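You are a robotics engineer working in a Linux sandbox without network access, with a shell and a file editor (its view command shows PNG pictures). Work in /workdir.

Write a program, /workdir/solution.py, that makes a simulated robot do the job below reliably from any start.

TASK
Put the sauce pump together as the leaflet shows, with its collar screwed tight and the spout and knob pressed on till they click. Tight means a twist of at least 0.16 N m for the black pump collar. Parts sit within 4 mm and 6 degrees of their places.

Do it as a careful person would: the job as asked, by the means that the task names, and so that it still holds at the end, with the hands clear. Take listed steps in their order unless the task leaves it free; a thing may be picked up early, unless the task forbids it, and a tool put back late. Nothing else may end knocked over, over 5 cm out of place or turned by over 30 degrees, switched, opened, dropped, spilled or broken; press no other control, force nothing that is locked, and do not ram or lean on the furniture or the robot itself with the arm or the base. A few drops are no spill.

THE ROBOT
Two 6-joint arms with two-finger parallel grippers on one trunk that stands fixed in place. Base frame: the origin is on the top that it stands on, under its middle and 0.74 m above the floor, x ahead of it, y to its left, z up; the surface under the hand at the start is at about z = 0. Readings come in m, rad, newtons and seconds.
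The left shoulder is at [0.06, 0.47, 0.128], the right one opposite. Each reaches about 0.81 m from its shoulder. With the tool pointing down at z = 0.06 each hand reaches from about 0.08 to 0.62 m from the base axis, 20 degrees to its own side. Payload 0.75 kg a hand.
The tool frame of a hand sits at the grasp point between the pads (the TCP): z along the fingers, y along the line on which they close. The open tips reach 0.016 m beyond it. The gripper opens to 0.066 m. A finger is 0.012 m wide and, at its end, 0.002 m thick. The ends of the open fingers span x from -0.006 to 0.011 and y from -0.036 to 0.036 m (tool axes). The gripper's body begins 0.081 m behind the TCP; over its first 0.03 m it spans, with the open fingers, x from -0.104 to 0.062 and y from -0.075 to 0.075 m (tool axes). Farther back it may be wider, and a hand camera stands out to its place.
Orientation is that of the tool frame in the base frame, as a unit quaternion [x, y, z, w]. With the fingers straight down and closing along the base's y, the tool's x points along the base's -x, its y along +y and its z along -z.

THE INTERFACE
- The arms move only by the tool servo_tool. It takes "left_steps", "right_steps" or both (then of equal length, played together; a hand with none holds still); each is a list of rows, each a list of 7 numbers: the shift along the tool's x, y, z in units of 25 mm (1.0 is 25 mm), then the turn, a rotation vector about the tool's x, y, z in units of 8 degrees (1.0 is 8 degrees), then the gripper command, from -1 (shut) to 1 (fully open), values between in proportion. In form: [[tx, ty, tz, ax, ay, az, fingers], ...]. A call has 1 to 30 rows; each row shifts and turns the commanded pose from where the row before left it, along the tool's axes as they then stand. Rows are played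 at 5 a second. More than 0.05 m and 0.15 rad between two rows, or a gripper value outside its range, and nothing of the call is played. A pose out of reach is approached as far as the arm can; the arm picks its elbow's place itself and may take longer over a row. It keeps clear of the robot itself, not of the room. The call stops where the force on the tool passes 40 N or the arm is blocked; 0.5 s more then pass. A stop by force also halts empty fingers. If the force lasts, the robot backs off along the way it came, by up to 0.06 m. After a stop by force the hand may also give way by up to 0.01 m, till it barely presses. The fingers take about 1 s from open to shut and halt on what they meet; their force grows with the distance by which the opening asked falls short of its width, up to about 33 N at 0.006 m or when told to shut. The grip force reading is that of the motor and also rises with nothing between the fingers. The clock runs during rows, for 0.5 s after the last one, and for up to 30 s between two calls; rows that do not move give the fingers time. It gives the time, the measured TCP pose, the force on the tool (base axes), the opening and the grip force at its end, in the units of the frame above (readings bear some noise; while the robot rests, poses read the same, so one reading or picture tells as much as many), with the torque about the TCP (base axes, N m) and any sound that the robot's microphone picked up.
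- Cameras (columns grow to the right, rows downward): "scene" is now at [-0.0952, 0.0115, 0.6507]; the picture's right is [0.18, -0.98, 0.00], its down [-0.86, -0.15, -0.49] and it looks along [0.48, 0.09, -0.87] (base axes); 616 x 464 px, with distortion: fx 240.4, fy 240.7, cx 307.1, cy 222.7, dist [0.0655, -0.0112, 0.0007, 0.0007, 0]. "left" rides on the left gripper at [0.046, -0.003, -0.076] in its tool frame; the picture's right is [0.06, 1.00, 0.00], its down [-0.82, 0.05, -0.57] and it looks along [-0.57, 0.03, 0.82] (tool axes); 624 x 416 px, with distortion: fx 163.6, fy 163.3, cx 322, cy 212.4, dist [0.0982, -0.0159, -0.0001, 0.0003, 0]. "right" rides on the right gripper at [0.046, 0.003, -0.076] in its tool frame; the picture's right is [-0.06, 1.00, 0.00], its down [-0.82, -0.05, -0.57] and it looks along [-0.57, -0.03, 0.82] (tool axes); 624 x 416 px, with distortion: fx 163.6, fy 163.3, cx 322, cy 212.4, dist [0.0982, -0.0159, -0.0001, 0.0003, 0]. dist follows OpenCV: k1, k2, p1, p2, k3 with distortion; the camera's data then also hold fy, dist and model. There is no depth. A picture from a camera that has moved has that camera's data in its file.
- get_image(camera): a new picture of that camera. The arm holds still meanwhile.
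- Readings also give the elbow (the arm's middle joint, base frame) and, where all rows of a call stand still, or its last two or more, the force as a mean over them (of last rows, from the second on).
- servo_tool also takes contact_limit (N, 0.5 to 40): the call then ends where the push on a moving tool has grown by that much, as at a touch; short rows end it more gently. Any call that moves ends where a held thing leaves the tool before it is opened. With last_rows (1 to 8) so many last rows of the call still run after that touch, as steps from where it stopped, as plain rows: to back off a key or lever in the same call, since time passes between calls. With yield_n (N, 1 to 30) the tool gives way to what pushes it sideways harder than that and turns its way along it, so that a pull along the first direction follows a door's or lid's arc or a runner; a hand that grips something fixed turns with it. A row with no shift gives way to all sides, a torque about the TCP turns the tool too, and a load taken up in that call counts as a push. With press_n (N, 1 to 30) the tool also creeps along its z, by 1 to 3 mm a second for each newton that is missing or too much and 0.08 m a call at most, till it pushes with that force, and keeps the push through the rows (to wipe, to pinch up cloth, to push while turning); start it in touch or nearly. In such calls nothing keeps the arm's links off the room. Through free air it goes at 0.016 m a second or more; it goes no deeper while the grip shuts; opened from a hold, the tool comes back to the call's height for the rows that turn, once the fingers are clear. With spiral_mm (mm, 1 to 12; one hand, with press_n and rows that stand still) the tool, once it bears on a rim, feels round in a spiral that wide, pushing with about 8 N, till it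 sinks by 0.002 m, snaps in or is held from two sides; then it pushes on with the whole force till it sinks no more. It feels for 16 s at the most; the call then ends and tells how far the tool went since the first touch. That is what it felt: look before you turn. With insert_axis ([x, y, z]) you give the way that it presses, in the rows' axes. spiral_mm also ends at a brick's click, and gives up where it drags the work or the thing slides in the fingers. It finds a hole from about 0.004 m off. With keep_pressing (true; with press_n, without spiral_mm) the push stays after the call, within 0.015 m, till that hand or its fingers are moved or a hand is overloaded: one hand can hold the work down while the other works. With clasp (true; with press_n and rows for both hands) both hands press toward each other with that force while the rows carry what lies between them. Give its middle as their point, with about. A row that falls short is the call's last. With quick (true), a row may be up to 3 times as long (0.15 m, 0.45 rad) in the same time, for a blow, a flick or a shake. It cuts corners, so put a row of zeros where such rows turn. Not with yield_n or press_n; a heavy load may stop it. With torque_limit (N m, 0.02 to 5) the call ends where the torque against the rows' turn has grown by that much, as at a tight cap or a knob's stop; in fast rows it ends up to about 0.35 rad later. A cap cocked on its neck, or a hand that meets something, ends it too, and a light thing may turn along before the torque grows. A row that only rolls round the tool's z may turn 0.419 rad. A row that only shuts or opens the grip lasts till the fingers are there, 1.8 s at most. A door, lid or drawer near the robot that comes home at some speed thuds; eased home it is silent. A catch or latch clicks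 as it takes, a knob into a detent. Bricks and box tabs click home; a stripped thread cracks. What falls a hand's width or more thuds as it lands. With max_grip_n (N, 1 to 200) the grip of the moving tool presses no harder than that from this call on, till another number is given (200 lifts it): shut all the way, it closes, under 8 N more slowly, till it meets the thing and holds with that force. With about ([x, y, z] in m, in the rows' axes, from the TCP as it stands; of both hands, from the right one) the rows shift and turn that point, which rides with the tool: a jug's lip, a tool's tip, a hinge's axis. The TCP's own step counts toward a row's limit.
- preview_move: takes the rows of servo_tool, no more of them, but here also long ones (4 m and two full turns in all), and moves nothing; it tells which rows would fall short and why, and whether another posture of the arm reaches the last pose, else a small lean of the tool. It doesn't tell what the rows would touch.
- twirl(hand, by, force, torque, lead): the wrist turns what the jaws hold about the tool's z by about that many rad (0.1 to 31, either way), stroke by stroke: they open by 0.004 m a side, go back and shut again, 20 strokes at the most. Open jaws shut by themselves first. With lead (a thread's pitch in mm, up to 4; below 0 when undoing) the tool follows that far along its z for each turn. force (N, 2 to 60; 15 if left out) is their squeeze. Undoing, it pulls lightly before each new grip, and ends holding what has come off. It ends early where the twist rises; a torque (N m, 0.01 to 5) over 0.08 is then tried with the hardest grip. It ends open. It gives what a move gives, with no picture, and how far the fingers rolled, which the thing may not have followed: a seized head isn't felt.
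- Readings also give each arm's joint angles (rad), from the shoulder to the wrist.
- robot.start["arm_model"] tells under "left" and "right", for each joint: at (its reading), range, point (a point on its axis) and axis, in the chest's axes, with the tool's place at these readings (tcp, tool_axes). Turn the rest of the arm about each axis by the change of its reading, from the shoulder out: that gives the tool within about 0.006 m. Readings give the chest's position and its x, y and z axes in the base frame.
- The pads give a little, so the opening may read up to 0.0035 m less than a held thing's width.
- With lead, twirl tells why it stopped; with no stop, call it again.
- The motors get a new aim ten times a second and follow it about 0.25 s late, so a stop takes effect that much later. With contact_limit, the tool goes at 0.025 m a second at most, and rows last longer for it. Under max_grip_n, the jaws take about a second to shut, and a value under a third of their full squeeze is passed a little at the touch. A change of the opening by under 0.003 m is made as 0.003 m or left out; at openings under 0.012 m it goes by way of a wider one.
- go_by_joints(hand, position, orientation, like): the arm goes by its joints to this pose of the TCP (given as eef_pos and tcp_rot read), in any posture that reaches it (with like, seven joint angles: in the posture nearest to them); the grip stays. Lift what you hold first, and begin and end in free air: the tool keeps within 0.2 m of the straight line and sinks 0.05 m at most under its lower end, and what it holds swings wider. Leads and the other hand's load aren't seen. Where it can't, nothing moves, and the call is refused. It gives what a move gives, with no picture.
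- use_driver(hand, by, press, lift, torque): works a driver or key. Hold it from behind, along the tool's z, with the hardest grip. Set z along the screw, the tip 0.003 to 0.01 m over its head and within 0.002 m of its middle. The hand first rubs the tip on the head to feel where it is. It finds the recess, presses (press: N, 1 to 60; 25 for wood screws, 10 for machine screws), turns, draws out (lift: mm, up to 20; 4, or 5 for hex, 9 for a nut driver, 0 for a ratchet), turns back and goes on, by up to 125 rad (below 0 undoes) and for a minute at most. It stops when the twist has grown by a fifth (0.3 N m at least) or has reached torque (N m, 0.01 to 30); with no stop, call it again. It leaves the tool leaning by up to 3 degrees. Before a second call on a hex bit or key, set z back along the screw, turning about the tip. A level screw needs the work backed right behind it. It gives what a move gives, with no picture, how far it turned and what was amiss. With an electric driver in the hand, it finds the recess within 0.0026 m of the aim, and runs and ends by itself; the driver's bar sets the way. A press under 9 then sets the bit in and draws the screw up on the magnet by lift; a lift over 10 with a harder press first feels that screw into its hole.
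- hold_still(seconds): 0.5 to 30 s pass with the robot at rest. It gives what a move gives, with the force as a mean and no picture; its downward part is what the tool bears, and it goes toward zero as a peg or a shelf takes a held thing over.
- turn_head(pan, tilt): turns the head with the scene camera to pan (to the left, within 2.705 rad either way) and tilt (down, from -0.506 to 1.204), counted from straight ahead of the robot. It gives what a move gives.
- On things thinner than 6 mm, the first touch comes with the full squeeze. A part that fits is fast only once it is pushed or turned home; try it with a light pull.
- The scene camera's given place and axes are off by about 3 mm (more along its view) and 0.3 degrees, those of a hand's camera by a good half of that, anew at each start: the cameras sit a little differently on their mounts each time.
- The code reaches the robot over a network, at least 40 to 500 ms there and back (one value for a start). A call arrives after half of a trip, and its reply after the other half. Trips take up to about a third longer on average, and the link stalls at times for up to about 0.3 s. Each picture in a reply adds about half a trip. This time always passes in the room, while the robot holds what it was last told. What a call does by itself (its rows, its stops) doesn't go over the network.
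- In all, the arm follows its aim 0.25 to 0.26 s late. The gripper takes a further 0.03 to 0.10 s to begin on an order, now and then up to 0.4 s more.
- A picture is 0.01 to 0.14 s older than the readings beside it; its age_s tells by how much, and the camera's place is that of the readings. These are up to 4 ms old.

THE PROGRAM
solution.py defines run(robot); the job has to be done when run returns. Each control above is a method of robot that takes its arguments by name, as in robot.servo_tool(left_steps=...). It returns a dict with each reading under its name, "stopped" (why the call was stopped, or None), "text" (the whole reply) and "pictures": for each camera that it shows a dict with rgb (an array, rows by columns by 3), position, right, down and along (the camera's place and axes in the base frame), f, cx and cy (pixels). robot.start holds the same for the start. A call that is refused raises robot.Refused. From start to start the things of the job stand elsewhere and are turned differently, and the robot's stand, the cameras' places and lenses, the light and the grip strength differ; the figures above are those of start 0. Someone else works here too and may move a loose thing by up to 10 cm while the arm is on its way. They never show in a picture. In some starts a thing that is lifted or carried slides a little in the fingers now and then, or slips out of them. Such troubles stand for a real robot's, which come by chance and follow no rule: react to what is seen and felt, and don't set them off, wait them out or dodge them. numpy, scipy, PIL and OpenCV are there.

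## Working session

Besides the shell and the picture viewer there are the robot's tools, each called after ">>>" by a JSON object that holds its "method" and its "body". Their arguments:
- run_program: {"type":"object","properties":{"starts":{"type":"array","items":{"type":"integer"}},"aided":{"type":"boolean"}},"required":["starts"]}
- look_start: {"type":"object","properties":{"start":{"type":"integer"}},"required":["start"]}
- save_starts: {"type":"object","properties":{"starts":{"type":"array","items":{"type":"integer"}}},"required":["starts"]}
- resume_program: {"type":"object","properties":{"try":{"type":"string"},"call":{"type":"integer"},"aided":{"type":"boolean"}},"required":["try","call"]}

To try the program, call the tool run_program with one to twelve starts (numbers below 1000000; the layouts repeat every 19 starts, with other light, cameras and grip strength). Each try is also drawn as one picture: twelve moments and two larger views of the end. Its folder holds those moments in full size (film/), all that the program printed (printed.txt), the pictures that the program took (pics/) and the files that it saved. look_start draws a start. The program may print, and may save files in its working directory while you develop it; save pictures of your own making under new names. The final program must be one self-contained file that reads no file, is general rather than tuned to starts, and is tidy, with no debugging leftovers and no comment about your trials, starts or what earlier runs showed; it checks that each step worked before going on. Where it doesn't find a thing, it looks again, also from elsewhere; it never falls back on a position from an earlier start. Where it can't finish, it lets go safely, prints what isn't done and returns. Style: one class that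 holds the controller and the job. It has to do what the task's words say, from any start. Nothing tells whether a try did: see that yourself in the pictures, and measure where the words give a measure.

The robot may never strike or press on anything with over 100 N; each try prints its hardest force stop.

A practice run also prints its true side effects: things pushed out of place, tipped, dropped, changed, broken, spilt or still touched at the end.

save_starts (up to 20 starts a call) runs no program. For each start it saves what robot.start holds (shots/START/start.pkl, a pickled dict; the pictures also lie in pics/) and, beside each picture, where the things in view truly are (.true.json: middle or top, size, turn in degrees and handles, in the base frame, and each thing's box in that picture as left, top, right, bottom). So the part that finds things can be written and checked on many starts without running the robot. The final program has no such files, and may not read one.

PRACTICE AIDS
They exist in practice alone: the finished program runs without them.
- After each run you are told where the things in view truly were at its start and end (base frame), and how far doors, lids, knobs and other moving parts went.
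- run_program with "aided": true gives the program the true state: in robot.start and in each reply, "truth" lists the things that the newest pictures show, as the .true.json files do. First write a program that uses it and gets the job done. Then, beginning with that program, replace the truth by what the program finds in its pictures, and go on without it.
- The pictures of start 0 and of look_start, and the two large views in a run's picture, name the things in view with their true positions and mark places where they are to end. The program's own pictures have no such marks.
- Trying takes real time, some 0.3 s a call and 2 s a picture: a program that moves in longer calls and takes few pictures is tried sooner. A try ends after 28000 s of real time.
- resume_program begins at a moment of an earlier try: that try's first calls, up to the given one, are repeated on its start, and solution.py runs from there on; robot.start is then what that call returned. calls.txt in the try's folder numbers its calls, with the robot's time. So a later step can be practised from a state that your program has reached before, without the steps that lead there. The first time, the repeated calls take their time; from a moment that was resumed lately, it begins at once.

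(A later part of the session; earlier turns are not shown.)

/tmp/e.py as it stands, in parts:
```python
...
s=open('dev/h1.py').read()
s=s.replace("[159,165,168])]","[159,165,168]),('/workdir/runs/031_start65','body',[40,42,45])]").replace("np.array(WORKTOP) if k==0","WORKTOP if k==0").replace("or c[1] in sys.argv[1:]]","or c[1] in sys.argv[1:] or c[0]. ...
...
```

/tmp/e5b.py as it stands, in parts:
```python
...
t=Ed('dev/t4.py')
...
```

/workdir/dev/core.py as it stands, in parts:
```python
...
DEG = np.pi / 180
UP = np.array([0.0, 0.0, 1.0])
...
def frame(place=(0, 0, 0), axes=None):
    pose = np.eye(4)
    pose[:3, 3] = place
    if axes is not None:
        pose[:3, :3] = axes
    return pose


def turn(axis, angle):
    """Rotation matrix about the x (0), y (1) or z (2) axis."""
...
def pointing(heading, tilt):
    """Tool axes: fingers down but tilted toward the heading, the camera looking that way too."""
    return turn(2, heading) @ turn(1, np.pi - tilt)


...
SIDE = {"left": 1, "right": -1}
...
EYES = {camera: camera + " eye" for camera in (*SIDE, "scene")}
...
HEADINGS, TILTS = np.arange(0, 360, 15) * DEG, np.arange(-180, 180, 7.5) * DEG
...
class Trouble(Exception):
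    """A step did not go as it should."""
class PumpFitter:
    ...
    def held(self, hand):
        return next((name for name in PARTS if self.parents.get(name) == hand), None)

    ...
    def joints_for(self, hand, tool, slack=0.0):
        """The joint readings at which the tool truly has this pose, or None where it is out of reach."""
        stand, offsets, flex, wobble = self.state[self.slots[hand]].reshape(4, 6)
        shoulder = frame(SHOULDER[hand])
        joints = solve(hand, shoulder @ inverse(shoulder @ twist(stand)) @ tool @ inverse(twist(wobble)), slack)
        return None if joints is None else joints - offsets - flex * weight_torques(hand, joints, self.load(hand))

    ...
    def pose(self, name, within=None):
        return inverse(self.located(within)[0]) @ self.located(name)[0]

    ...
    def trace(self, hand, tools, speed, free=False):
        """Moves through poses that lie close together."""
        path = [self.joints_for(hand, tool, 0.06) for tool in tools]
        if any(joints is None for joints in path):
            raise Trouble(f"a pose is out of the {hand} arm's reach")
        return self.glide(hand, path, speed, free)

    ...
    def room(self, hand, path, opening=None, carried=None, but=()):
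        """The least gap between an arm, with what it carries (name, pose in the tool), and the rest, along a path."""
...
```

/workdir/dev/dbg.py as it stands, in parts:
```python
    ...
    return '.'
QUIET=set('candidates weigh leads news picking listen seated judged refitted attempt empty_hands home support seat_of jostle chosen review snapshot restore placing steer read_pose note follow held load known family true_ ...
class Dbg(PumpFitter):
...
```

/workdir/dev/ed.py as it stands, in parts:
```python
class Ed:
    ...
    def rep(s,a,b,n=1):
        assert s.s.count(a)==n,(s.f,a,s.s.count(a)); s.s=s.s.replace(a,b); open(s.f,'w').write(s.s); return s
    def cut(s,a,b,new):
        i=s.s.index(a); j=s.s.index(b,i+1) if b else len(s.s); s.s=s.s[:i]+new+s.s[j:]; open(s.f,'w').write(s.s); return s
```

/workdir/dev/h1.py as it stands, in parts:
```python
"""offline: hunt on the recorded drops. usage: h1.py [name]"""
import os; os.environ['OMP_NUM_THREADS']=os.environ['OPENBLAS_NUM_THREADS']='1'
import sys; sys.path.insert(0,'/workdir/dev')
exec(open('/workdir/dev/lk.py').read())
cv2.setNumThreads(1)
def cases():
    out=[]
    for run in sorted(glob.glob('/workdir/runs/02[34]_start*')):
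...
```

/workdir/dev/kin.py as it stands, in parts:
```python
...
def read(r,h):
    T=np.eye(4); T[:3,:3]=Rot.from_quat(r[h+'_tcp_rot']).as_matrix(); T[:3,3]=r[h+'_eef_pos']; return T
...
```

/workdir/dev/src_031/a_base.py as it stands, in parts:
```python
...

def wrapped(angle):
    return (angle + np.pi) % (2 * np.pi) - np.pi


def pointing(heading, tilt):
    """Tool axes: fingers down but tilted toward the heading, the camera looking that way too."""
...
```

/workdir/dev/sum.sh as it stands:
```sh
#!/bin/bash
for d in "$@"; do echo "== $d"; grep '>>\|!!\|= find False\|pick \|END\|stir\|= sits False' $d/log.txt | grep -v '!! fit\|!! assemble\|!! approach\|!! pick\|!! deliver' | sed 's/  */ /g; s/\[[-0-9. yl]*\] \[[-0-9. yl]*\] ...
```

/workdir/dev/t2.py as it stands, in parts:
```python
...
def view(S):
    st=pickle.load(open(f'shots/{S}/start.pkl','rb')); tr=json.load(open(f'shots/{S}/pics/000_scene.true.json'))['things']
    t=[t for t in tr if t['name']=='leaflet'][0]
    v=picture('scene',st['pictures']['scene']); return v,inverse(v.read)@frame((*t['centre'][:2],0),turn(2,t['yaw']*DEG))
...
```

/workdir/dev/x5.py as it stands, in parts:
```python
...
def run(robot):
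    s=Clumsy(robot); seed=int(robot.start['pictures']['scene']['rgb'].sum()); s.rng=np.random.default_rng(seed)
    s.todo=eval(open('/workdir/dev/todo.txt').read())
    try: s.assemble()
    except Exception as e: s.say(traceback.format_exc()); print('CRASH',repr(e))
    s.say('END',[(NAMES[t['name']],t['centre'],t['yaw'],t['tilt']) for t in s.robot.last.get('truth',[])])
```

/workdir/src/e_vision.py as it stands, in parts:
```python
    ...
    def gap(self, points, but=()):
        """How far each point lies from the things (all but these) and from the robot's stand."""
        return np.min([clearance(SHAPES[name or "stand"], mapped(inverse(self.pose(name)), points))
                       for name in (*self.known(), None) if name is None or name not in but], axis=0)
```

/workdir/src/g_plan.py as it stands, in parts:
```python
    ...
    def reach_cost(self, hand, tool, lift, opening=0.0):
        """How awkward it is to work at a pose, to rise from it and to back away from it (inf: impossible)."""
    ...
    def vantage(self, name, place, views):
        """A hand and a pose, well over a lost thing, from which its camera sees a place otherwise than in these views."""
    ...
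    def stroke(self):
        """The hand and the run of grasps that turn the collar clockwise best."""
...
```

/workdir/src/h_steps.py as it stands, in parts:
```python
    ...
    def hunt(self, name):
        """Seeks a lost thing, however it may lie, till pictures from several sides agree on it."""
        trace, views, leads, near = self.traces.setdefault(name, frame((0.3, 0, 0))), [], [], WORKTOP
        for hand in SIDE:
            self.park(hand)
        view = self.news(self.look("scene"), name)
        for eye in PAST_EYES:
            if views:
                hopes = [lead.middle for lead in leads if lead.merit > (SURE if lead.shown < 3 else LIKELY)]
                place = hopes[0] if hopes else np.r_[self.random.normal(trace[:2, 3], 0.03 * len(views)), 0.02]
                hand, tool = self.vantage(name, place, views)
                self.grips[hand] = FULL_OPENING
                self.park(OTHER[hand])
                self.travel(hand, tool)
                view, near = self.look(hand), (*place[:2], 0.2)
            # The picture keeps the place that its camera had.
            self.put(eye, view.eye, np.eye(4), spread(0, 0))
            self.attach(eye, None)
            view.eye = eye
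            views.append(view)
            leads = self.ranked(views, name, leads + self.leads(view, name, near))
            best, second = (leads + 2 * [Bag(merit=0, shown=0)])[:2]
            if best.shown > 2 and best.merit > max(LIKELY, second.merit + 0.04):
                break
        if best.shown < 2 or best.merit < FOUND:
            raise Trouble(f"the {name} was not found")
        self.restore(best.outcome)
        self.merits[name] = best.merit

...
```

View /workdir/dev/h_collar.png

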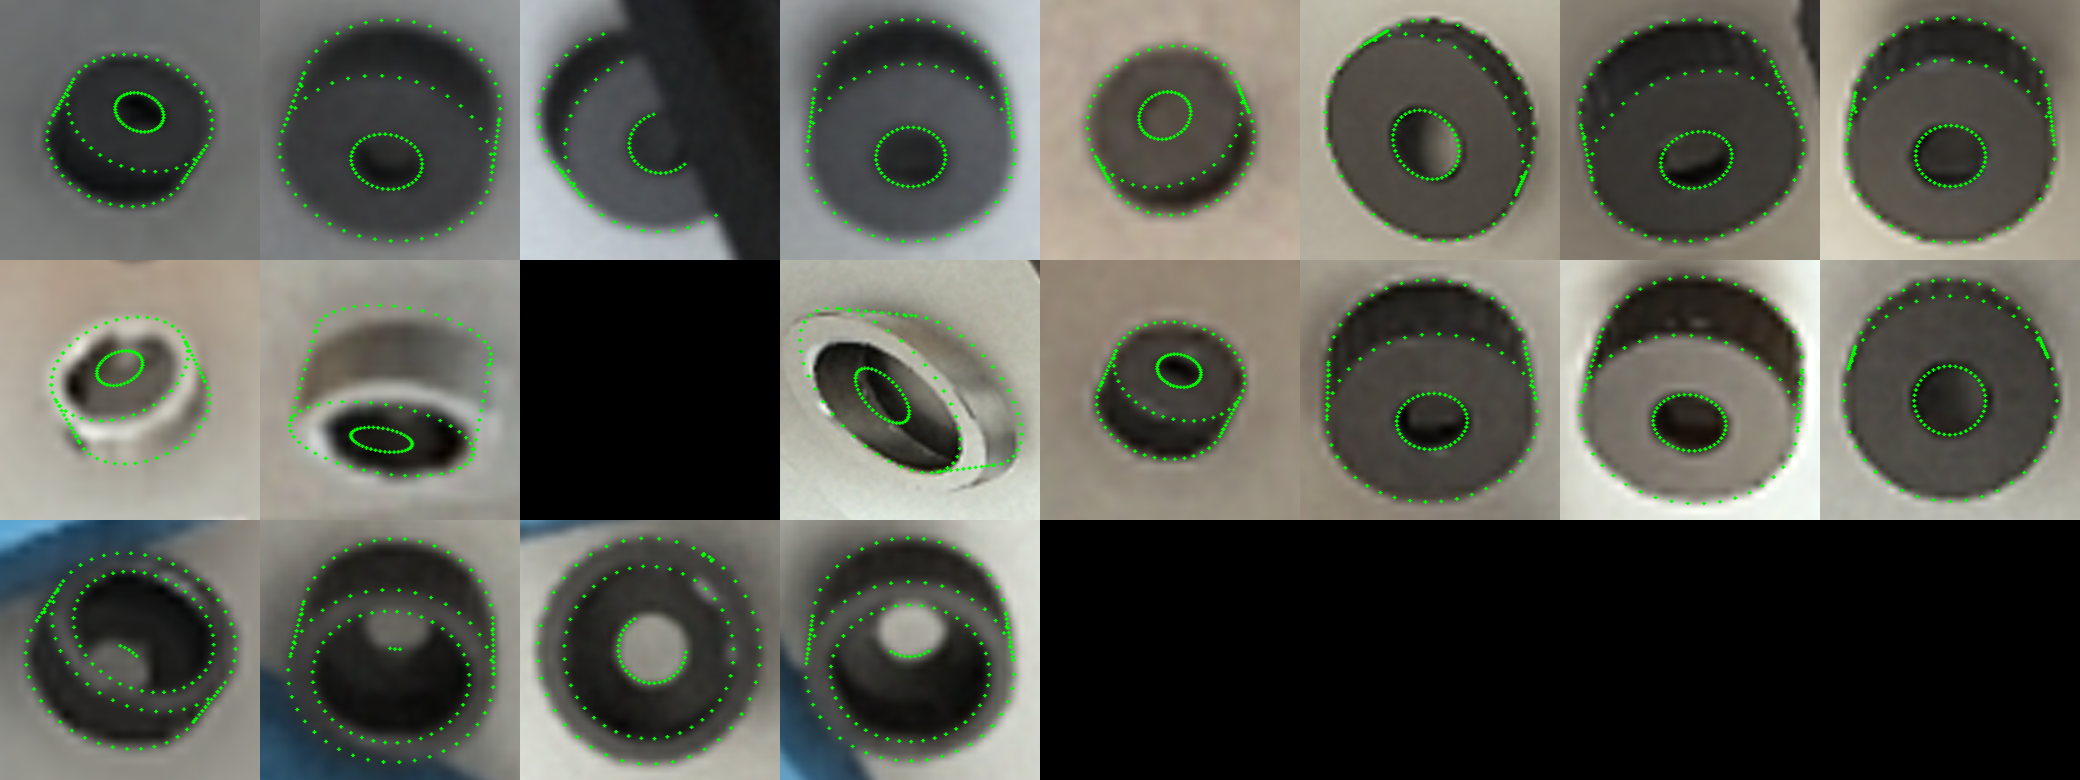

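```bash
cd /workdir && grep -A4 "024_start10 collar" dev/a.txt | cut -c1-150
```

```text
024_start10 collar true tilt 0 z 10
   0 bad 0.63/1(193mm 85) 0.62/1(192mm 91) 0.61/1(198mm 4) 0.60/1(195mm 179) 7+0s
   1 bad 0.71/2(197mm 6) 0.70/2(186mm 91) 0.66/2(192mm 86) 0.64/2(194mm 178) 3+2s
   2 bad 0.72/2(197mm 6) 0.70/2(186mm 91) 0.66/2(192mm 86) *0.65/3(2mm 0) 3+2s
   3 bad 0.74/3(199mm 10) *0.71/4(2mm 0) 0.69/3(193mm 86) 0.69/3(193mm 175) 3+3s
```

>>> {"method": "run_program", "body": {"starts": [65,75,76,77,78,79,80,81], "aided": true}}

```text
start 65: the program ran to its end; ended at 826 s after 439 calls; force stops 0; side effects: none; picture: runs/032_start65/film.png
truly, at the start (base frame, m): steel sauce well middle [0.214, -0.018, 0.048], turned 41.0 degrees; pump body middle [0.413, 0.071, 0.057], turned -82.0 degrees; pump lid middle [0.176, 0.15, 0.012], turned -6.0 degrees; pump plunger middle [0.426, -0.099, 0.078], turned -107.0 degrees; black pump collar middle [0.405, -0.364, 0.01], turned 154.0 degrees; pump spout middle [0.4, -0.182, 0.05], turned -107.0 degrees; red pump knob middle [0.15, -0.249, 0.014], turned -78.0 degrees; pump parts holder middle [0.417, -0.127, 0.026], turned -107.0 degrees; leaflet middle [0.603, -0.061, 0.133], turned -86.0 degrees
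truly, at the end (base frame, m): steel sauce well middle [0.214, -0.018, 0.048], turned 41.0 degrees; pump body middle [0.213, -0.018, 0.069], turned 39.0 degrees; pump lid middle [0.214, -0.019, 0.1], turned 40.0 degrees; pump plunger middle [0.19, -0.038, 0.098], turned -82.0 degrees; black pump collar middle [0.19, -0.038, 0.122], turned -158.0 degrees; pump spout middle [0.266, 0.025, 0.128], turned 40.0 degrees; red pump knob middle [0.19, -0.038, 0.172], turned -141.0 degrees
The pump is assembled.

start 75: the program ran to its end; ended at 852 s after 466 calls; force stops 0; side effects: none; picture: runs/032_start75/film.png
truly, at the start (base frame, m): steel sauce well middle [0.255, -0.006, 0.048], turned -95.0 degrees; pump body middle [0.4, 0.258, 0.057], turned 86.0 degrees; pump lid middle [0.209, 0.231, 0.012], turned 51.0 degrees; pump plunger middle [0.365, -0.19, 0.078], turned -100.0 degrees; black pump collar middle [0.358, -0.05, 0.01], turned 83.0 degrees; pump spout middle [0.35, -0.276, 0.05], turned -100.0 degrees; red pump knob middle [0.47, -0.361, 0.014], turned -20.0 degrees; pump parts holder middle [0.36, -0.219, 0.026], turned -100.0 degrees; leaflet middle [0.597, -0.038, 0.133], turned -87.0 degrees
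truly, at the end (base frame, m): steel sauce well middle [0.255, -0.005, 0.048], turned -95.0 degrees; pump body middle [0.256, -0.004, 0.069], turned 84.0 degrees; pump lid middle [0.256, -0.004, 0.1], turned 85.0 degrees; pump plunger middle [0.252, -0.035, 0.098], turned -75.0 degrees; black pump collar middle [0.252, -0.035, 0.122], turned -22.0 degrees; pump spout middle [0.264, 0.064, 0.128], turned 83.0 degrees; red pump knob middle [0.252, -0.035, 0.172], turned 41.0 degrees; pump parts holder middle [0.361, -0.219, 0.026], turned -100.0 degrees
Setback: the plunger has slipped out of the fingers
The pump is assembled.

start 76: the program ran to its end; ended at 875 s after 468 calls; force stops 0; side effects: none; picture: runs/032_start76/film.png
truly, at the start (base frame, m): steel sauce well middle [0.333, -0.055, 0.048], turned -63.0 degrees; pump body middle [0.161, -0.003, 0.057], turned -69.0 degrees; pump lid middle [0.41, 0.203, 0.012], turned -144.0 degrees; pump plunger middle [0.469, -0.223, 0.078], turned -85.0 degrees; black pump collar middle [0.475, 0.015, 0.01], turned 88.0 degrees; pump spout middle [0.476, -0.31, 0.05], turned -85.0 degrees; red pump knob middle [0.322, -0.214, 0.014], turned 143.0 degrees; pump parts holder middle [0.471, -0.253, 0.026], turned -85.0 degrees; leaflet middle [0.638, -0.052, 0.133], turned -92.0 degrees
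truly, at the end (base frame, m): steel sauce well middle [0.333, -0.055, 0.048], turned -63.0 degrees; pump body middle [0.333, -0.055, 0.069], turned -64.0 degrees; pump lid middle [0.333, -0.054, 0.1], turned -64.0 degrees; pump plunger middle [0.32, -0.027, 0.098], turned -62.0 degrees; black pump collar middle [0.319, -0.027, 0.122], turned 102.0 degrees; pump spout middle [0.364, -0.115, 0.128], turned -63.0 degrees; red pump knob middle [0.32, -0.027, 0.172], turned 121.0 degrees
The pump is assembled.

start 77: the program ran to its end; ended at 970 s after 435 calls; force stops 0; side effects: none; picture: runs/032_start77/film.png
truly, at the start (base frame, m): steel sauce well middle [0.204, -0.043, 0.048], turned 78.0 degrees; pump body middle [0.44, 0.164, 0.057], turned 164.0 degrees; pump lid middle [0.176, 0.174, 0.012], turned 158.0 degrees; pump plunger middle [0.478, -0.255, 0.078], turned -111.0 degrees; black pump collar middle [0.226, -0.184, 0.01], turned -142.0 degrees; pump spout middle [0.447, -0.337, 0.05], turned -111.0 degrees; red pump knob middle [0.325, -0.012, 0.014], turned 33.0 degrees; pump parts holder middle [0.467, -0.283, 0.026], turned -111.0 degrees; leaflet middle [0.625, 0.028, 0.133], turned -90.0 degrees
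truly, at the end (base frame, m): steel sauce well middle [0.205, -0.043, 0.048], turned 78.0 degrees; pump body middle [0.205, -0.041, 0.069], turned -103.0 degrees; pump lid middle [0.205, -0.042, 0.1], turned -102.0 degrees; pump plunger middle [0.212, -0.011, 0.098], turned -52.0 degrees; black pump collar middle [0.212, -0.011, 0.122], turned -151.0 degrees; pump spout middle [0.191, -0.108, 0.128], turned -101.0 degrees; red pump knob middle [0.212, -0.011, 0.172], turned -31.0 degrees; pump parts holder middle [0.467, -0.283, 0.026], turned -111.0 degrees
The pump is assembled.

start 78: the program ran to its end; ended at 901 s after 474 calls; force stops 0; side effects: none; picture: runs/032_start78/film.png
truly, at the start (base frame, m): steel sauce well middle [0.362, 0.013, 0.048], turned -162.0 degrees; pump body middle [0.381, 0.271, 0.057], turned -13.0 degrees; pump lid middle [0.126, 0.048, 0.012], turned 92.0 degrees; pump plunger middle [0.379, -0.189, 0.078], turned -116.0 degrees; black pump collar middle [0.213, -0.196, 0.01], turned 39.0 degrees; pump spout middle [0.34, -0.268, 0.05], turned -116.0 degrees; red pump knob middle [0.127, -0.121, 0.014], turned 91.0 degrees; pump parts holder middle [0.365, -0.216, 0.026], turned -116.0 degrees; leaflet middle [0.588, -0.015, 0.133], turned -95.0 degrees
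truly, at the end (base frame, m): steel sauce well middle [0.362, 0.013, 0.048], turned -162.0 degrees; pump body middle [0.361, 0.012, 0.069], turned 17.0 degrees; pump lid middle [0.361, 0.013, 0.1], turned 18.0 degrees; pump plunger middle [0.332, 0.003, 0.098], turned -97.0 degrees; black pump collar middle [0.332, 0.003, 0.122], turned 32.0 degrees; pump spout middle [0.427, 0.032, 0.128], turned 16.0 degrees; red pump knob middle [0.332, 0.003, 0.172], turned 113.0 degrees; pump parts holder middle [0.365, -0.216, 0.026], turned -116.0 degrees
The pump is assembled.

start 79: the program ran to its end; ended at 1030 s after 491 calls; force stops 0; side effects: none; picture: runs/032_start79/film.png
truly, at the start (base frame, m): steel sauce well middle [0.284, 0.057, 0.048], turned -83.0 degrees; pump body middle [0.404, 0.372, 0.057], turned -62.0 degrees; pump lid middle [0.208, 0.291, 0.012], turned -151.0 degrees; pump plunger middle [0.297, -0.089, 0.078], turned -106.0 degrees; black pump collar middle [0.175, 0.162, 0.01], turned -103.0 degrees; pump spout middle [0.274, -0.173, 0.05], turned -106.0 degrees; red pump knob middle [0.099, 0.052, 0.014], turned 150.0 degrees; pump parts holder middle [0.289, -0.118, 0.026], turned -106.0 degrees; leaflet middle [0.542, 0.061, 0.133], turned -84.0 degrees
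truly, at the end (base frame, m): steel sauce well middle [0.285, 0.057, 0.048], turned -83.0 degrees; pump body middle [0.286, 0.057, 0.069], turned -84.0 degrees; pump lid middle [0.284, 0.057, 0.1], turned -84.0 degrees; pump plunger middle [0.282, 0.087, 0.098], turned -104.0 degrees; black pump collar middle [0.282, 0.088, 0.122], turned -89.0 degrees; pump spout middle [0.293, -0.011, 0.128], turned -84.0 degrees; red pump knob middle [0.282, 0.087, 0.172], turned -161.0 degrees
Setback: the lid has slipped out of the fingers
Setback: the knob is not where it was expected
The pump is assembled.

start 80: the program ran to its end; ended at 892 s after 458 calls; force stops 0; side effects: none; picture: runs/032_start80/film.png
truly, at the start (base frame, m): steel sauce well middle [0.158, -0.041, 0.048], turned 77.0 degrees; pump body middle [0.293, 0.139, 0.057], turned 66.0 degrees; pump lid middle [0.142, 0.186, 0.012], turned 110.0 degrees; pump plunger middle [0.361, -0.214, 0.078], turned -106.0 degrees; black pump collar middle [0.139, -0.315, 0.01], turned -157.0 degrees; pump spout middle [0.338, -0.298, 0.05], turned -106.0 degrees; red pump knob middle [0.292, -0.115, 0.014], turned -113.0 degrees; pump parts holder middle [0.353, -0.243, 0.026], turned -106.0 degrees; leaflet middle [0.534, 0.006, 0.133], turned -89.0 degrees
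truly, at the end (base frame, m): steel sauce well middle [0.158, -0.04, 0.048], turned 77.0 degrees; pump body middle [0.159, -0.039, 0.069], turned -104.0 degrees; pump lid middle [0.159, -0.039, 0.1], turned -104.0 degrees; pump plunger middle [0.167, -0.01, 0.098], turned -74.0 degrees; black pump collar middle [0.166, -0.009, 0.122], turned -16.0 degrees; pump spout middle [0.142, -0.106, 0.128], turned -104.0 degrees; red pump knob middle [0.167, -0.01, 0.172], turned -117.0 degrees; pump parts holder middle [0.352, -0.244, 0.026], turned -106.0 degrees
Setback: the knob is not where it was expected
The pump is assembled.

start 81: the program ran to its end; ended at 779 s after 438 calls; force stops 0; side effects: none; picture: runs/032_start81/film.png
truly, at the start (base frame, m): steel sauce well middle [0.171, 0.046, 0.048], turned 171.0 degrees; pump body middle [0.317, 0.197, 0.057], turned -95.0 degrees; pump lid middle [0.052, 0.288, 0.012], turned -21.0 degrees; pump plunger middle [0.292, -0.205, 0.078], turned -66.0 degrees; black pump collar middle [0.084, -0.199, 0.01], turned 17.0 degrees; pump spout middle [0.327, -0.285, 0.05], turned -66.0 degrees; red pump knob middle [0.167, -0.326, 0.014], turned 2.0 degrees; leaflet middle [0.481, 0.003, 0.133], turned -88.0 degrees; pump parts holder middle [0.304, -0.232, 0.026], turned -66.0 degrees
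truly, at the end (base frame, m): steel sauce well middle [0.171, 0.046, 0.048], turned 171.0 degrees; pump body middle [0.172, 0.046, 0.069], turned -11.0 degrees; pump lid middle [0.171, 0.046, 0.1], turned -10.0 degrees; pump plunger middle [0.141, 0.052, 0.098], turned -41.0 degrees; black pump collar middle [0.141, 0.052, 0.122], turned 35.0 degrees; pump spout middle [0.239, 0.033, 0.128], turned -11.0 degrees; red pump knob middle [0.141, 0.052, 0.172], turned 146.0 degrees; pump parts holder middle [0.303, -0.233, 0.026], turned -67.0 degrees
The pump is assembled.
```

```bash
cd /workdir && W=130 dev/sum.sh runs/032_* runs/031_start7[1-4] runs/031_start64 | grep -v "END\|pick \|heard: *snap\|snap" | head -90
```

```text
== runs/032_start65
== runs/032_start75
128 237 >> servo_tool stopped in row 8 (right hand): the held thing left the tool; the commanded pose is now the measured one stop
128 237 !! raise_hand Trouble('the plunger has slipped out of the fingers')
== runs/032_start76
 72 147 = sits False 0.0s
205 370 = sits False 0.0s
206 372 stir left  0.0034 0
380 697 = sits False 0.0s
381 701 stir right  0.0034 0.02618
437 817 = sits False 0.0s
438 820 stir right  0.0034 0
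== runs/032_start77
 73 185 = sits False 0.0s
110 257 = sits False 0.0s
111 260 stir left  0.0034 0.02618
== runs/032_start78
121 240 = sits False 0.0s
122 242 stir right  0.0034 0.02618
== runs/032_start79
 78 165 = sits False 0.0s
 92 191 >> servo_tool stopped in row 7 (left hand): the held thing left the tool; the commanded pose is now the measured one stopp
 92 191 !! travel Trouble('the lid has slipped out of the fingers')
 92 191 !! lower Trouble('the lid has slipped out of the fingers')
144 320 = sits False 0.0s
145 323 stir left  0.0034 0.02618
== runs/032_start80
 80 166 = sits False 0.0s
== runs/032_start81
 77 159 = sits False 0.0s
== runs/031_start71
 77 155 = sits False 0.0s
136 259 !! lower Trouble('the plunger has slid in the fingers')
== runs/031_start72
 75 163 = sits False 0.0s
208 390 = sits False 0.0s
209 393 stir right  0.0034 0
226 417 = sits False 0.0s
393 749 = sits False 0.0s
394 751 stir right  0.0034 0.02618
== runs/031_start73
 72 149 = sits False 0.0s
== runs/031_start74
 77 157 = sits False 0.0s
120 247 = sits False 0.0s
121 249 stir left  0.0034 0.02618
137 293 = sits False 0.0s
140 298 !! lower Trouble('the lid has slid in the fingers')
167 335 = sits False 0.0s
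168 339 stir left  0.0034 0.02618
== runs/031_start64
 78 178 = sits False 0.0s
370 780 = sits False 0.0s
371 782 stir right  0.0034 0.02618
```

```bash
cd /workdir && awk '$1>=68 && $1<=82' runs/032_start80/log.txt | cut -c1-200 | head -40; echo; grep -n -B7 -A3 "!! .*knob is not" runs/032_start80/log.txt runs/032_start79/log.txt runs/031_start73/log.txt | grep "look\|!!" | cut -c10-220 | head -30; echo; grep -B12 -A2 "lid is not" runs/031_start74/log.txt | grep "look\|!!" | cut -c1-200 | head
```

```text
 68   149      push  left z 142.8 err [-0.7 -0.1 -0.3] 0.2 F [ 1.1 -3.7 -1.2] w 29.6 T 0.04
 69   150      push  left z 138.8 err [ 1.7  0.6 -0.3] 0.5 F [ 0.4 -1.   0.5] w 29.6 T -0.05
 70   152      push  left z 133.3 err [ 0.8  0.4 -1.8] 0.3 F [ 0.6 -2.6 -0.2] w 29.6 T -0.08
 71   153      push  left z 131.4 err [0.7 0.  0.3] 0.3 F [ 0.  -1.2 -1.1] w 29.6 T -0.06
 72   154      push  left z 126.2 err [-1.4 -0.3 -0.9] 0.6 F [-0.2  0.2 -1.2] w 29.6 T 0.04
 73   156      push  left z 123.4 err [ 0.5 -0.7  0.3] 0.2 F [ 0.7 -2.7 -0.1] w 29.6 T -0.02
 74   157      push  left z 120.0 err [ 0.5 -0.8  0.9] 0.2 F [ 0.6  1.4 -1.8] w 29.6 T -0.05
 75   158      push  left z 118.6 err [ 1.7 -0.2  3.5] 0.4 F [-0.2 -3.8  9.8] w 29.6 T -0.05
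 76   158      look left well:0.86 leaflet:0.91 body:0.84 lid:0.86 collar:0.90 | err body(2.2 1.0 -0.4 0.6 -0.8)
 76   158         in hand body grip pt [ 0.8  0.  12.2] axis [-0.243  0.009 -0.97 ] world [163.5 -43.6 11.6 y-103 l0.2]
 76   158      sits body {base=well cost=0.04733 hand=left}
 76   158      = sits True 0.0s
 76   158     let_go left
 77   161      bear 0 [167.8 -13.4 118.6 y-10 l165.7] F [-0.6 -6.3  6.4] T [ 0.39 -0.01  0.08] w 29.6 [('body', [0.158, -0.042, 0.069], 1), ('plunger', [0.361, -0.214, 0.078], 0)]
 78   164      squeeze left 0.0506 -> 50.7 0.0
 79   166      push  left z 175.3 err [-0.8  0.5  3.5] 0.6 F [ 0.2 -2.  -5.5] w 50.7 T -0.02
 80   166     look left well:0.89 leaflet:0.90 body:0.88 lid:0.86 collar:0.90 knob:0.88 | err body(0.4 0.6 0.3 0.8 0.2)
 80   166        on well body [-0.5 -0.6 12.3 y-180 l0.2]
 80   166    sits body {base=well cost=0} 0.004
 80   166    = sits False 0.0s
 80   166    sits body {base=well cost=0} 0.004
 80   166    = sits True 0.0s
 80   166   = fit True 18.8s
 80   166   fit lid
 81   166    look scene well:0.93 holder:0.90 leaflet:0.91 body:0.90 lid:0.88 plunger:0.88 collar:0.91 spout:0.89 | err 
 81   166    goals lid
 81   166     plan lid .
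 81   166     = plan {cost=0.1392 hand=left grasp=h90 t15 z19.5} 0.3s
 81   166    = goals . 0.3s
 81   166    plan lid .
 81   166    = plan {cost=0.1392 hand=left grasp=h90 t15 z19.5} 0.3s
 81   166    pick lid {cost=0.1392 hand=left grasp=h90 t15 z19.5}
 81   166     approach left lid [-31.0 -0.7 29.7 y90 l165.0]
 81   166      park right
 81   166      travel left [170.1 159.8 82.8 y-161 l165.0]

start80/log.txt-921-400   744      look right well:0.80 holder:0.87 leaflet:0.86 lid:0.83 plunger:0.84 collar:0.81 knob:-0.20 | err knob(-65.2 0.9 0.0 0.0 0.0)
start80/log.txt-922-401   744      look scene well:0.92 holder:0.88 leaflet:0.91 lid:0.89 plunger:0.88 collar:0.89 spout:0.89 knob:-0.13 | err knob(-65.2 0.9 0.0 0.0 0.0)
start80/log.txt:925:401   744     !! approach Trouble('the knob is not where it was expected')
start80/log.txt:926:401   744    !! pick Trouble('the knob is not where it was expected')
start80/log.txt:927:401   744   !! fit Trouble('the knob is not where it was expected')
start79/log.txt-2302-431   872      look left well:0.91 knob:-0.21 | err knob(42.1 -54.6 0.0 0.0 0.0)
start79/log.txt-2303-432   872      look scene well:0.87 holder:0.89 leaflet:0.90 lid:0.88 plunger:0.89 collar:0.91 spout:0.86 knob:-0.10 | err knob(42.1 -54.7 0.0 0.0 0.0)
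start79/log.txt:2306:432   872     !! approach Trouble('the knob is not where it was expected')
start79/log.txt:2307:432   872    !! pick Trouble('the knob is not where it was expected')
start79/log.txt:2308:432   872   !! fit Trouble('the knob is not where it was expected')
start73/log.txt-639-383   702      look right well:0.82 holder:0.87 leaflet:0.90 lid:0.80 plunger:0.84 collar:0.90 spout:0.84 knob:0.04 | err knob(53.1 30.4 0.0 0.0 0.0)
start73/log.txt-640-384   702      look scene well:0.91 holder:0.88 leaflet:0.90 lid:0.88 plunger:0.84 collar:0.89 spout:0.84 knob:-0.26 | err knob(53.2 30.4 0.0 0.0 0.0)
start73/log.txt:643:384   702     !! approach Trouble('the knob is not where it was expected')
start73/log.txt:644:384   702    !! pick Trouble('the knob is not where it was expected')
start73/log.txt:645:384   702   !! fit Trouble('the knob is not where it was expected')

 80   166      look left leaflet:0.86 lid:0.15 knob:0.83 | err lid(38.9 -30.5 0.0 -0.2 0.0)
 81   166      look scene well:0.90 holder:0.89 leaflet:0.89 body:0.90 lid:0.86 plunger:0.88 collar:0.89 spout:0.84 knob:0.90 | err lid(-1.4 -0.4 0.0 -0.1 0.0)
 81   166     !! approach Trouble('the lid is not where it was expected')
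 81   166    !! pick Trouble('the lid is not where it was expected')
 81   166   !! fit Trouble('the lid is not where it was expected')
```

```bash
cd /workdir && for d in runs/032_* runs/031_start7[1-4]; do echo -n "$d "; awk '/ screw$/{f=1} /= screw/{f=0} f&&/push /{t=t" "$NF} f&&/let_go/{print substr(t,length(t)-55); exit}' $d/log.txt; done; for d in runs/032_* ; do echo -n "$d "; grep -c "snap" $d/log.txt; done | tr '\n' ' '; echo; grep -h "bear [1-9]" runs/032_*/log.txt | sed 's/.*bear \([0-9]*\).*F \[\(.*\)\] T.*/\1 \2/' | awk '{print $1,$4}' | sort -k2 -n | tail -3
```

```text
runs/032_start65 5 0.05 0.07 0.06 0.25 0.22 0.20 0.32 0.35 0.37 0.35 0.50
runs/032_start75 3 0.04 0.05 0.05 0.18 0.22 0.24 0.27 0.31 0.34 0.34 0.41
runs/032_start76 7 0.08 0.02 0.07 0.08 0.07 0.07 0.07 0.15 0.35 0.33 0.46
runs/032_start77 8 0.08 0.06 0.10 0.18 0.23 0.26 0.25 0.35 0.30 0.35 0.56
runs/032_start78  -0.04 -0.06 -0.05 0.01 -0.03 -0.04 -0.00 0.12 0.12 0.61
runs/032_start79 4 0.07 0.04 0.09 0.06 0.06 0.12 0.31 0.35 0.33 0.34 0.67
runs/032_start80 3 0.03 0.03 0.02 0.04 0.01 0.06 0.16 0.28 0.32 0.33 0.63
runs/032_start81 8 0.03 0.10 0.09 0.07 0.18 0.26 0.31 0.29 0.36 0.36 0.44
runs/031_start71 6 0.02 0.05 0.06 0.18 0.22 0.23 0.27 0.31 0.35 0.35 0.40
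runs/031_start72 08 -0.01 -0.03 -0.02 -0.06 0.02 0.01 0.05 0.14 0.39 0.68
runs/031_start73 4 0.07 0.07 0.11 0.06 0.09 0.13 0.30 0.36 0.36 0.33 0.71
runs/031_start74 3 0.07 0.06 0.06 0.12 0.06 0.06 0.17 0.30 0.32 0.38 0.64
runs/032_start65 2 runs/032_start75 2 runs/032_start76 2 runs/032_start77 2 runs/032_start78 2 runs/032_start79 2 runs/032_start80 2 runs/032_start81 2 
34 21.1
38 22.4
26 24.1
```

```bash
cd /workdir && grep -oh "heard: [a-z ,]*" runs/*/log.txt | sort | uniq -c; awk 'length>120{print FILENAME":"FNR": "length}' src/*.py; python3 -m pyflakes dev/core.py 2>&1 | head; python3 - <<'EOF'
import ast,re
src=open('/workdir/dev/core.py').read(); t=ast.parse(src)
names=[n.name for n in ast.walk(t) if isinstance(n,(ast.FunctionDef,ast.ClassDef))]
for n in t.body:
    if isinstance(n,ast.Assign):
        names+=[x.id for tg in n.targets for x in ast.walk(tg) if isinstance(x,ast.Name)]
print([n for n in set(names) if len(re.findall(r'\b%s\b'%n,src))<2])
attrs=set(re.findall(r'self\.(\w+)',src)); print([a for a in attrs if len(re.findall(r'\b%s\b'%a,src))<2])
EOF
```

```text
     86 heard: snap
     33 heard: thud
      6 heard: thud, thud
      2 heard: thud, thud, thud
src/b_shapes.py:151: 122
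src/b_shapes.py:163: 122
src/b_shapes.py:232: 141
src/b_shapes.py:233: 121
src/c_job.py:14: 121
src/c_job.py:15: 130
src/c_job.py:65: 126
src/d_filter.py:90: 122
src/e_vision.py:57: 122
src/e_vision.py:151: 122
src/e_vision.py:155: 122
src/e_vision.py:176: 122
src/e_vision.py:190: 129
src/e_vision.py:194: 129
src/e_vision.py:195: 125
src/e_vision.py:213: 127
src/e_vision.py:252: 124
src/e_vision.py:280: 131
src/e_vision.py:301: 125
src/e_vision.py:324: 131
src/e_vision.py:333: 132
src/f_motion.py:48: 122
src/g_plan.py:29: 130
src/g_plan.py:46: 122
src/g_plan.py:84: 122
src/g_plan.py:92: 127
src/g_plan.py:150: 121
src/h_steps.py:149: 123
src/h_steps.py:162: 134
src/h_steps.py:358: 128
python3.13: No module named pyflakes
['__init__', 'wrapped']
[]
```

```bash
cd /workdir && python3 - <<'EOF'
exec(open('dev/ed.py').read())
Ed('dev/x5.py').rep("""    s.todo=eval(open('/workdir/dev/todo.txt').read())
""","""    import os
    for k,todo in enumerate(eval(open('/workdir/dev/todo.txt').read())):
        try: os.mkdir('/tmp/todo%d'%k); break
        except FileExistsError: pass
    s.todo=todo; print(todo)
""")
Ed('src/a_base.py').rep('''def wrapped(angle):
    return (angle + np.pi) % (2 * np.pi) - np.pi


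''','')
EOF
grep -n "wrapped" dev/tools.py dev/dbg.py dev/x5.py; rm -rf /tmp/todo?; cat > dev/todo.txt <<'EOF'
[{'body':'drop','collar':[1,2],'knob':'drop'},{'lid':'drop','plunger':'drop','spout':'drop'},{'body':[1],'spout':[1],'knob':[2,3]},{'plunger':'drop','collar':'drop','spout':'drop'}]
EOF
dev/build.sh dev/tools.py dev/dbg.py dev/x5.py
```

```text
(no output)
```

>>> {"method": "run_program", "body": {"starts": [4,6,9,11], "aided": true}}

```text
start 4: the program ran to its end; ended at 1672 s after 696 calls; force stops 0; side effects: none; picture: runs/033_start4/film.png
truly, at the start (base frame, m): steel sauce well middle [0.158, -0.041, 0.048], turned 77.0 degrees; pump body middle [0.293, 0.139, 0.057], turned 66.0 degrees; pump lid middle [0.142, 0.186, 0.012], turned 110.0 degrees; pump plunger middle [0.361, -0.214, 0.078], turned -106.0 degrees; black pump collar middle [0.139, -0.315, 0.01], turned -157.0 degrees; pump spout middle [0.338, -0.298, 0.05], turned -106.0 degrees; red pump knob middle [0.292, -0.115, 0.014], turned -113.0 degrees; pump parts holder middle [0.353, -0.243, 0.026], turned -106.0 degrees; leaflet middle [0.534, 0.006, 0.133], turned -89.0 degrees
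truly, at the end (base frame, m): steel sauce well middle [0.158, -0.041, 0.048], turned 77.0 degrees; pump body middle [0.157, -0.042, 0.069], turned -105.0 degrees; pump lid middle [0.157, -0.042, 0.1], turned -103.0 degrees; pump plunger middle [0.166, -0.012, 0.098], turned -66.0 degrees; black pump collar middle [0.166, -0.012, 0.122], turned 48.0 degrees; pump spout middle [0.139, -0.108, 0.128], turned -106.0 degrees; red pump knob middle [0.166, -0.012, 0.172], turned -145.0 degrees; pump parts holder middle [0.353, -0.242, 0.026], turned -106.0 degrees
{'body': 'drop', 'collar': [1, 2], 'knob': 'drop'}
Setback: the body has slid in the fingers
Setback: the plunger has slid in the fingers
Setback: the spout has slid in the fingers
Setback: the spout has slipped out of the fingers
The pump is assembled.

start 6: the program ran to its end; ended at 467 s after 176 calls; force stops 0; side effects: sp lid was dropped, not set down; sp plunger was dropped, not set down; picture: runs/033_start6/film.png
truly, at the start (base frame, m): steel sauce well middle [0.338, 0.099, 0.048], turned 171.0 degrees; pump body middle [0.147, 0.246, 0.057], turned -114.0 degrees; pump lid middle [0.175, -0.125, 0.012], turned -102.0 degrees; pump plunger middle [0.388, -0.046, 0.078], turned -85.0 degrees; black pump collar middle [0.334, -0.218, 0.01], turned -145.0 degrees; pump spout middle [0.395, -0.133, 0.05], turned -85.0 degrees; red pump knob middle [0.297, -0.022, 0.014], turned 169.0 degrees; pump parts holder middle [0.39, -0.076, 0.026], turned -85.0 degrees; leaflet middle [0.584, -0.01, 0.133], turned -80.0 degrees
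truly, at the end (base frame, m): steel sauce well middle [0.338, 0.099, 0.048], turned 171.0 degrees; pump body middle [0.338, 0.1, 0.069], turned -9.0 degrees; pump lid middle [0.338, 0.099, 0.1], turned -9.0 degrees; pump plunger middle [0.212, 0.018, 0.011], turned 121.0 degrees; black pump collar middle [0.334, -0.218, 0.01], turned -145.0 degrees; pump spout middle [0.395, -0.133, 0.05], turned -85.0 degrees; red pump knob middle [0.316, -0.034, 0.014], turned 155.0 degrees
{'lid': 'drop', 'plunger': 'drop', 'spout': 'drop'}
Setback: neither hand can look there
Setback: neither hand can look there
Setback: neither hand can look there
Setback: neither hand can look there
Setback: neither hand can look there
Setback: neither hand can look there
Setback: neither hand can look there
Setback: neither hand can look there
Setback: neither hand can look there
Setback: neither hand can look there
Not done: plunger, collar, tightening, spout, knob

start 9: the program ran to its end; ended at 421 s after 175 calls; force stops 0; side effects: none; picture: runs/033_start9/film.png
truly, at the start (base frame, m): steel sauce well middle [0.069, -0.277, 0.048], turned -1.0 degrees; pump body middle [-0.05, -0.223, 0.057], turned -98.0 degrees; pump lid middle [0.323, -0.109, 0.012], turned 78.0 degrees; pump plunger middle [0.127, 0.171, 0.078], turned 72.0 degrees; black pump collar middle [0.026, 0.162, 0.01], turned -154.0 degrees; pump spout middle [0.155, 0.254, 0.05], turned 72.0 degrees; red pump knob middle [0.207, -0.025, 0.014], turned 32.0 degrees
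truly, at the end (base frame, m): steel sauce well middle [0.069, -0.277, 0.048], turned -1.0 degrees; pump body middle [0.069, -0.278, 0.069], turned 179.0 degrees; pump lid middle [0.068, -0.277, 0.1], turned 179.0 degrees; pump plunger middle [0.018, 0.129, 0.011], turned 66.0 degrees; black pump collar middle [0.026, 0.162, 0.01], turned -154.0 degrees; pump spout middle [0.155, 0.254, 0.05], turned 72.0 degrees; red pump knob middle [0.207, -0.025, 0.014], turned 32.0 degrees; pump parts holder middle [0.137, 0.199, 0.026], turned 72.0 degrees
{'plunger': 'drop', 'collar': 'drop', 'spout': 'drop'}
Setback: neither hand can look there
Setback: neither hand can look there
Setback: neither hand can look there
Setback: neither hand can look there
Setback: neither hand can look there
Setback: neither hand can look there
Setback: neither hand can look there
Setback: neither hand can look there
Setback: neither hand can look there
Setback: neither hand can look there
Not done: plunger, collar, tightening, spout, knob

start 11: the program ran to its end; ended at 1280 s after 572 calls; force stops 0; side effects: none; picture: runs/033_start11/film.png
truly, at the start (base frame, m): steel sauce well middle [0.389, 0.021, 0.048], turned -30.0 degrees; pump body middle [0.463, 0.317, 0.057], turned 174.0 degrees; pump lid middle [0.244, 0.268, 0.012], turned -41.0 degrees; pump plunger middle [0.36, -0.169, 0.078], turned -96.0 degrees; black pump collar middle [0.431, 0.232, 0.01], turned 140.0 degrees; pump spout middle [0.351, -0.255, 0.05], turned -96.0 degrees; red pump knob middle [0.241, -0.116, 0.014], turned -59.0 degrees; pump parts holder middle [0.357, -0.198, 0.026], turned -96.0 degrees; leaflet middle [0.65, 0.064, 0.133], turned -93.0 degrees
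truly, at the end (base frame, m): steel sauce well middle [0.389, 0.021, 0.048], turned -30.0 degrees; pump body middle [0.389, 0.022, 0.069], turned -31.0 degrees; pump lid middle [0.388, 0.021, 0.1], turned -31.0 degrees; pump plunger middle [0.362, 0.038, 0.098], turned -72.0 degrees; black pump collar middle [0.362, 0.038, 0.122], turned 113.0 degrees; pump spout middle [0.447, -0.013, 0.128], turned -30.0 degrees; red pump knob middle [0.362, 0.038, 0.172], turned 34.0 degrees; pump parts holder middle [0.357, -0.199, 0.026], turned -96.0 degrees
{'body': [1], 'spout': [1], 'knob': [2, 3]}
Setback: the body has slipped out of the fingers
Setback: neither hand can take the spout to its place
Setback: neither hand can take the knob to its place
The pump is assembled.
```

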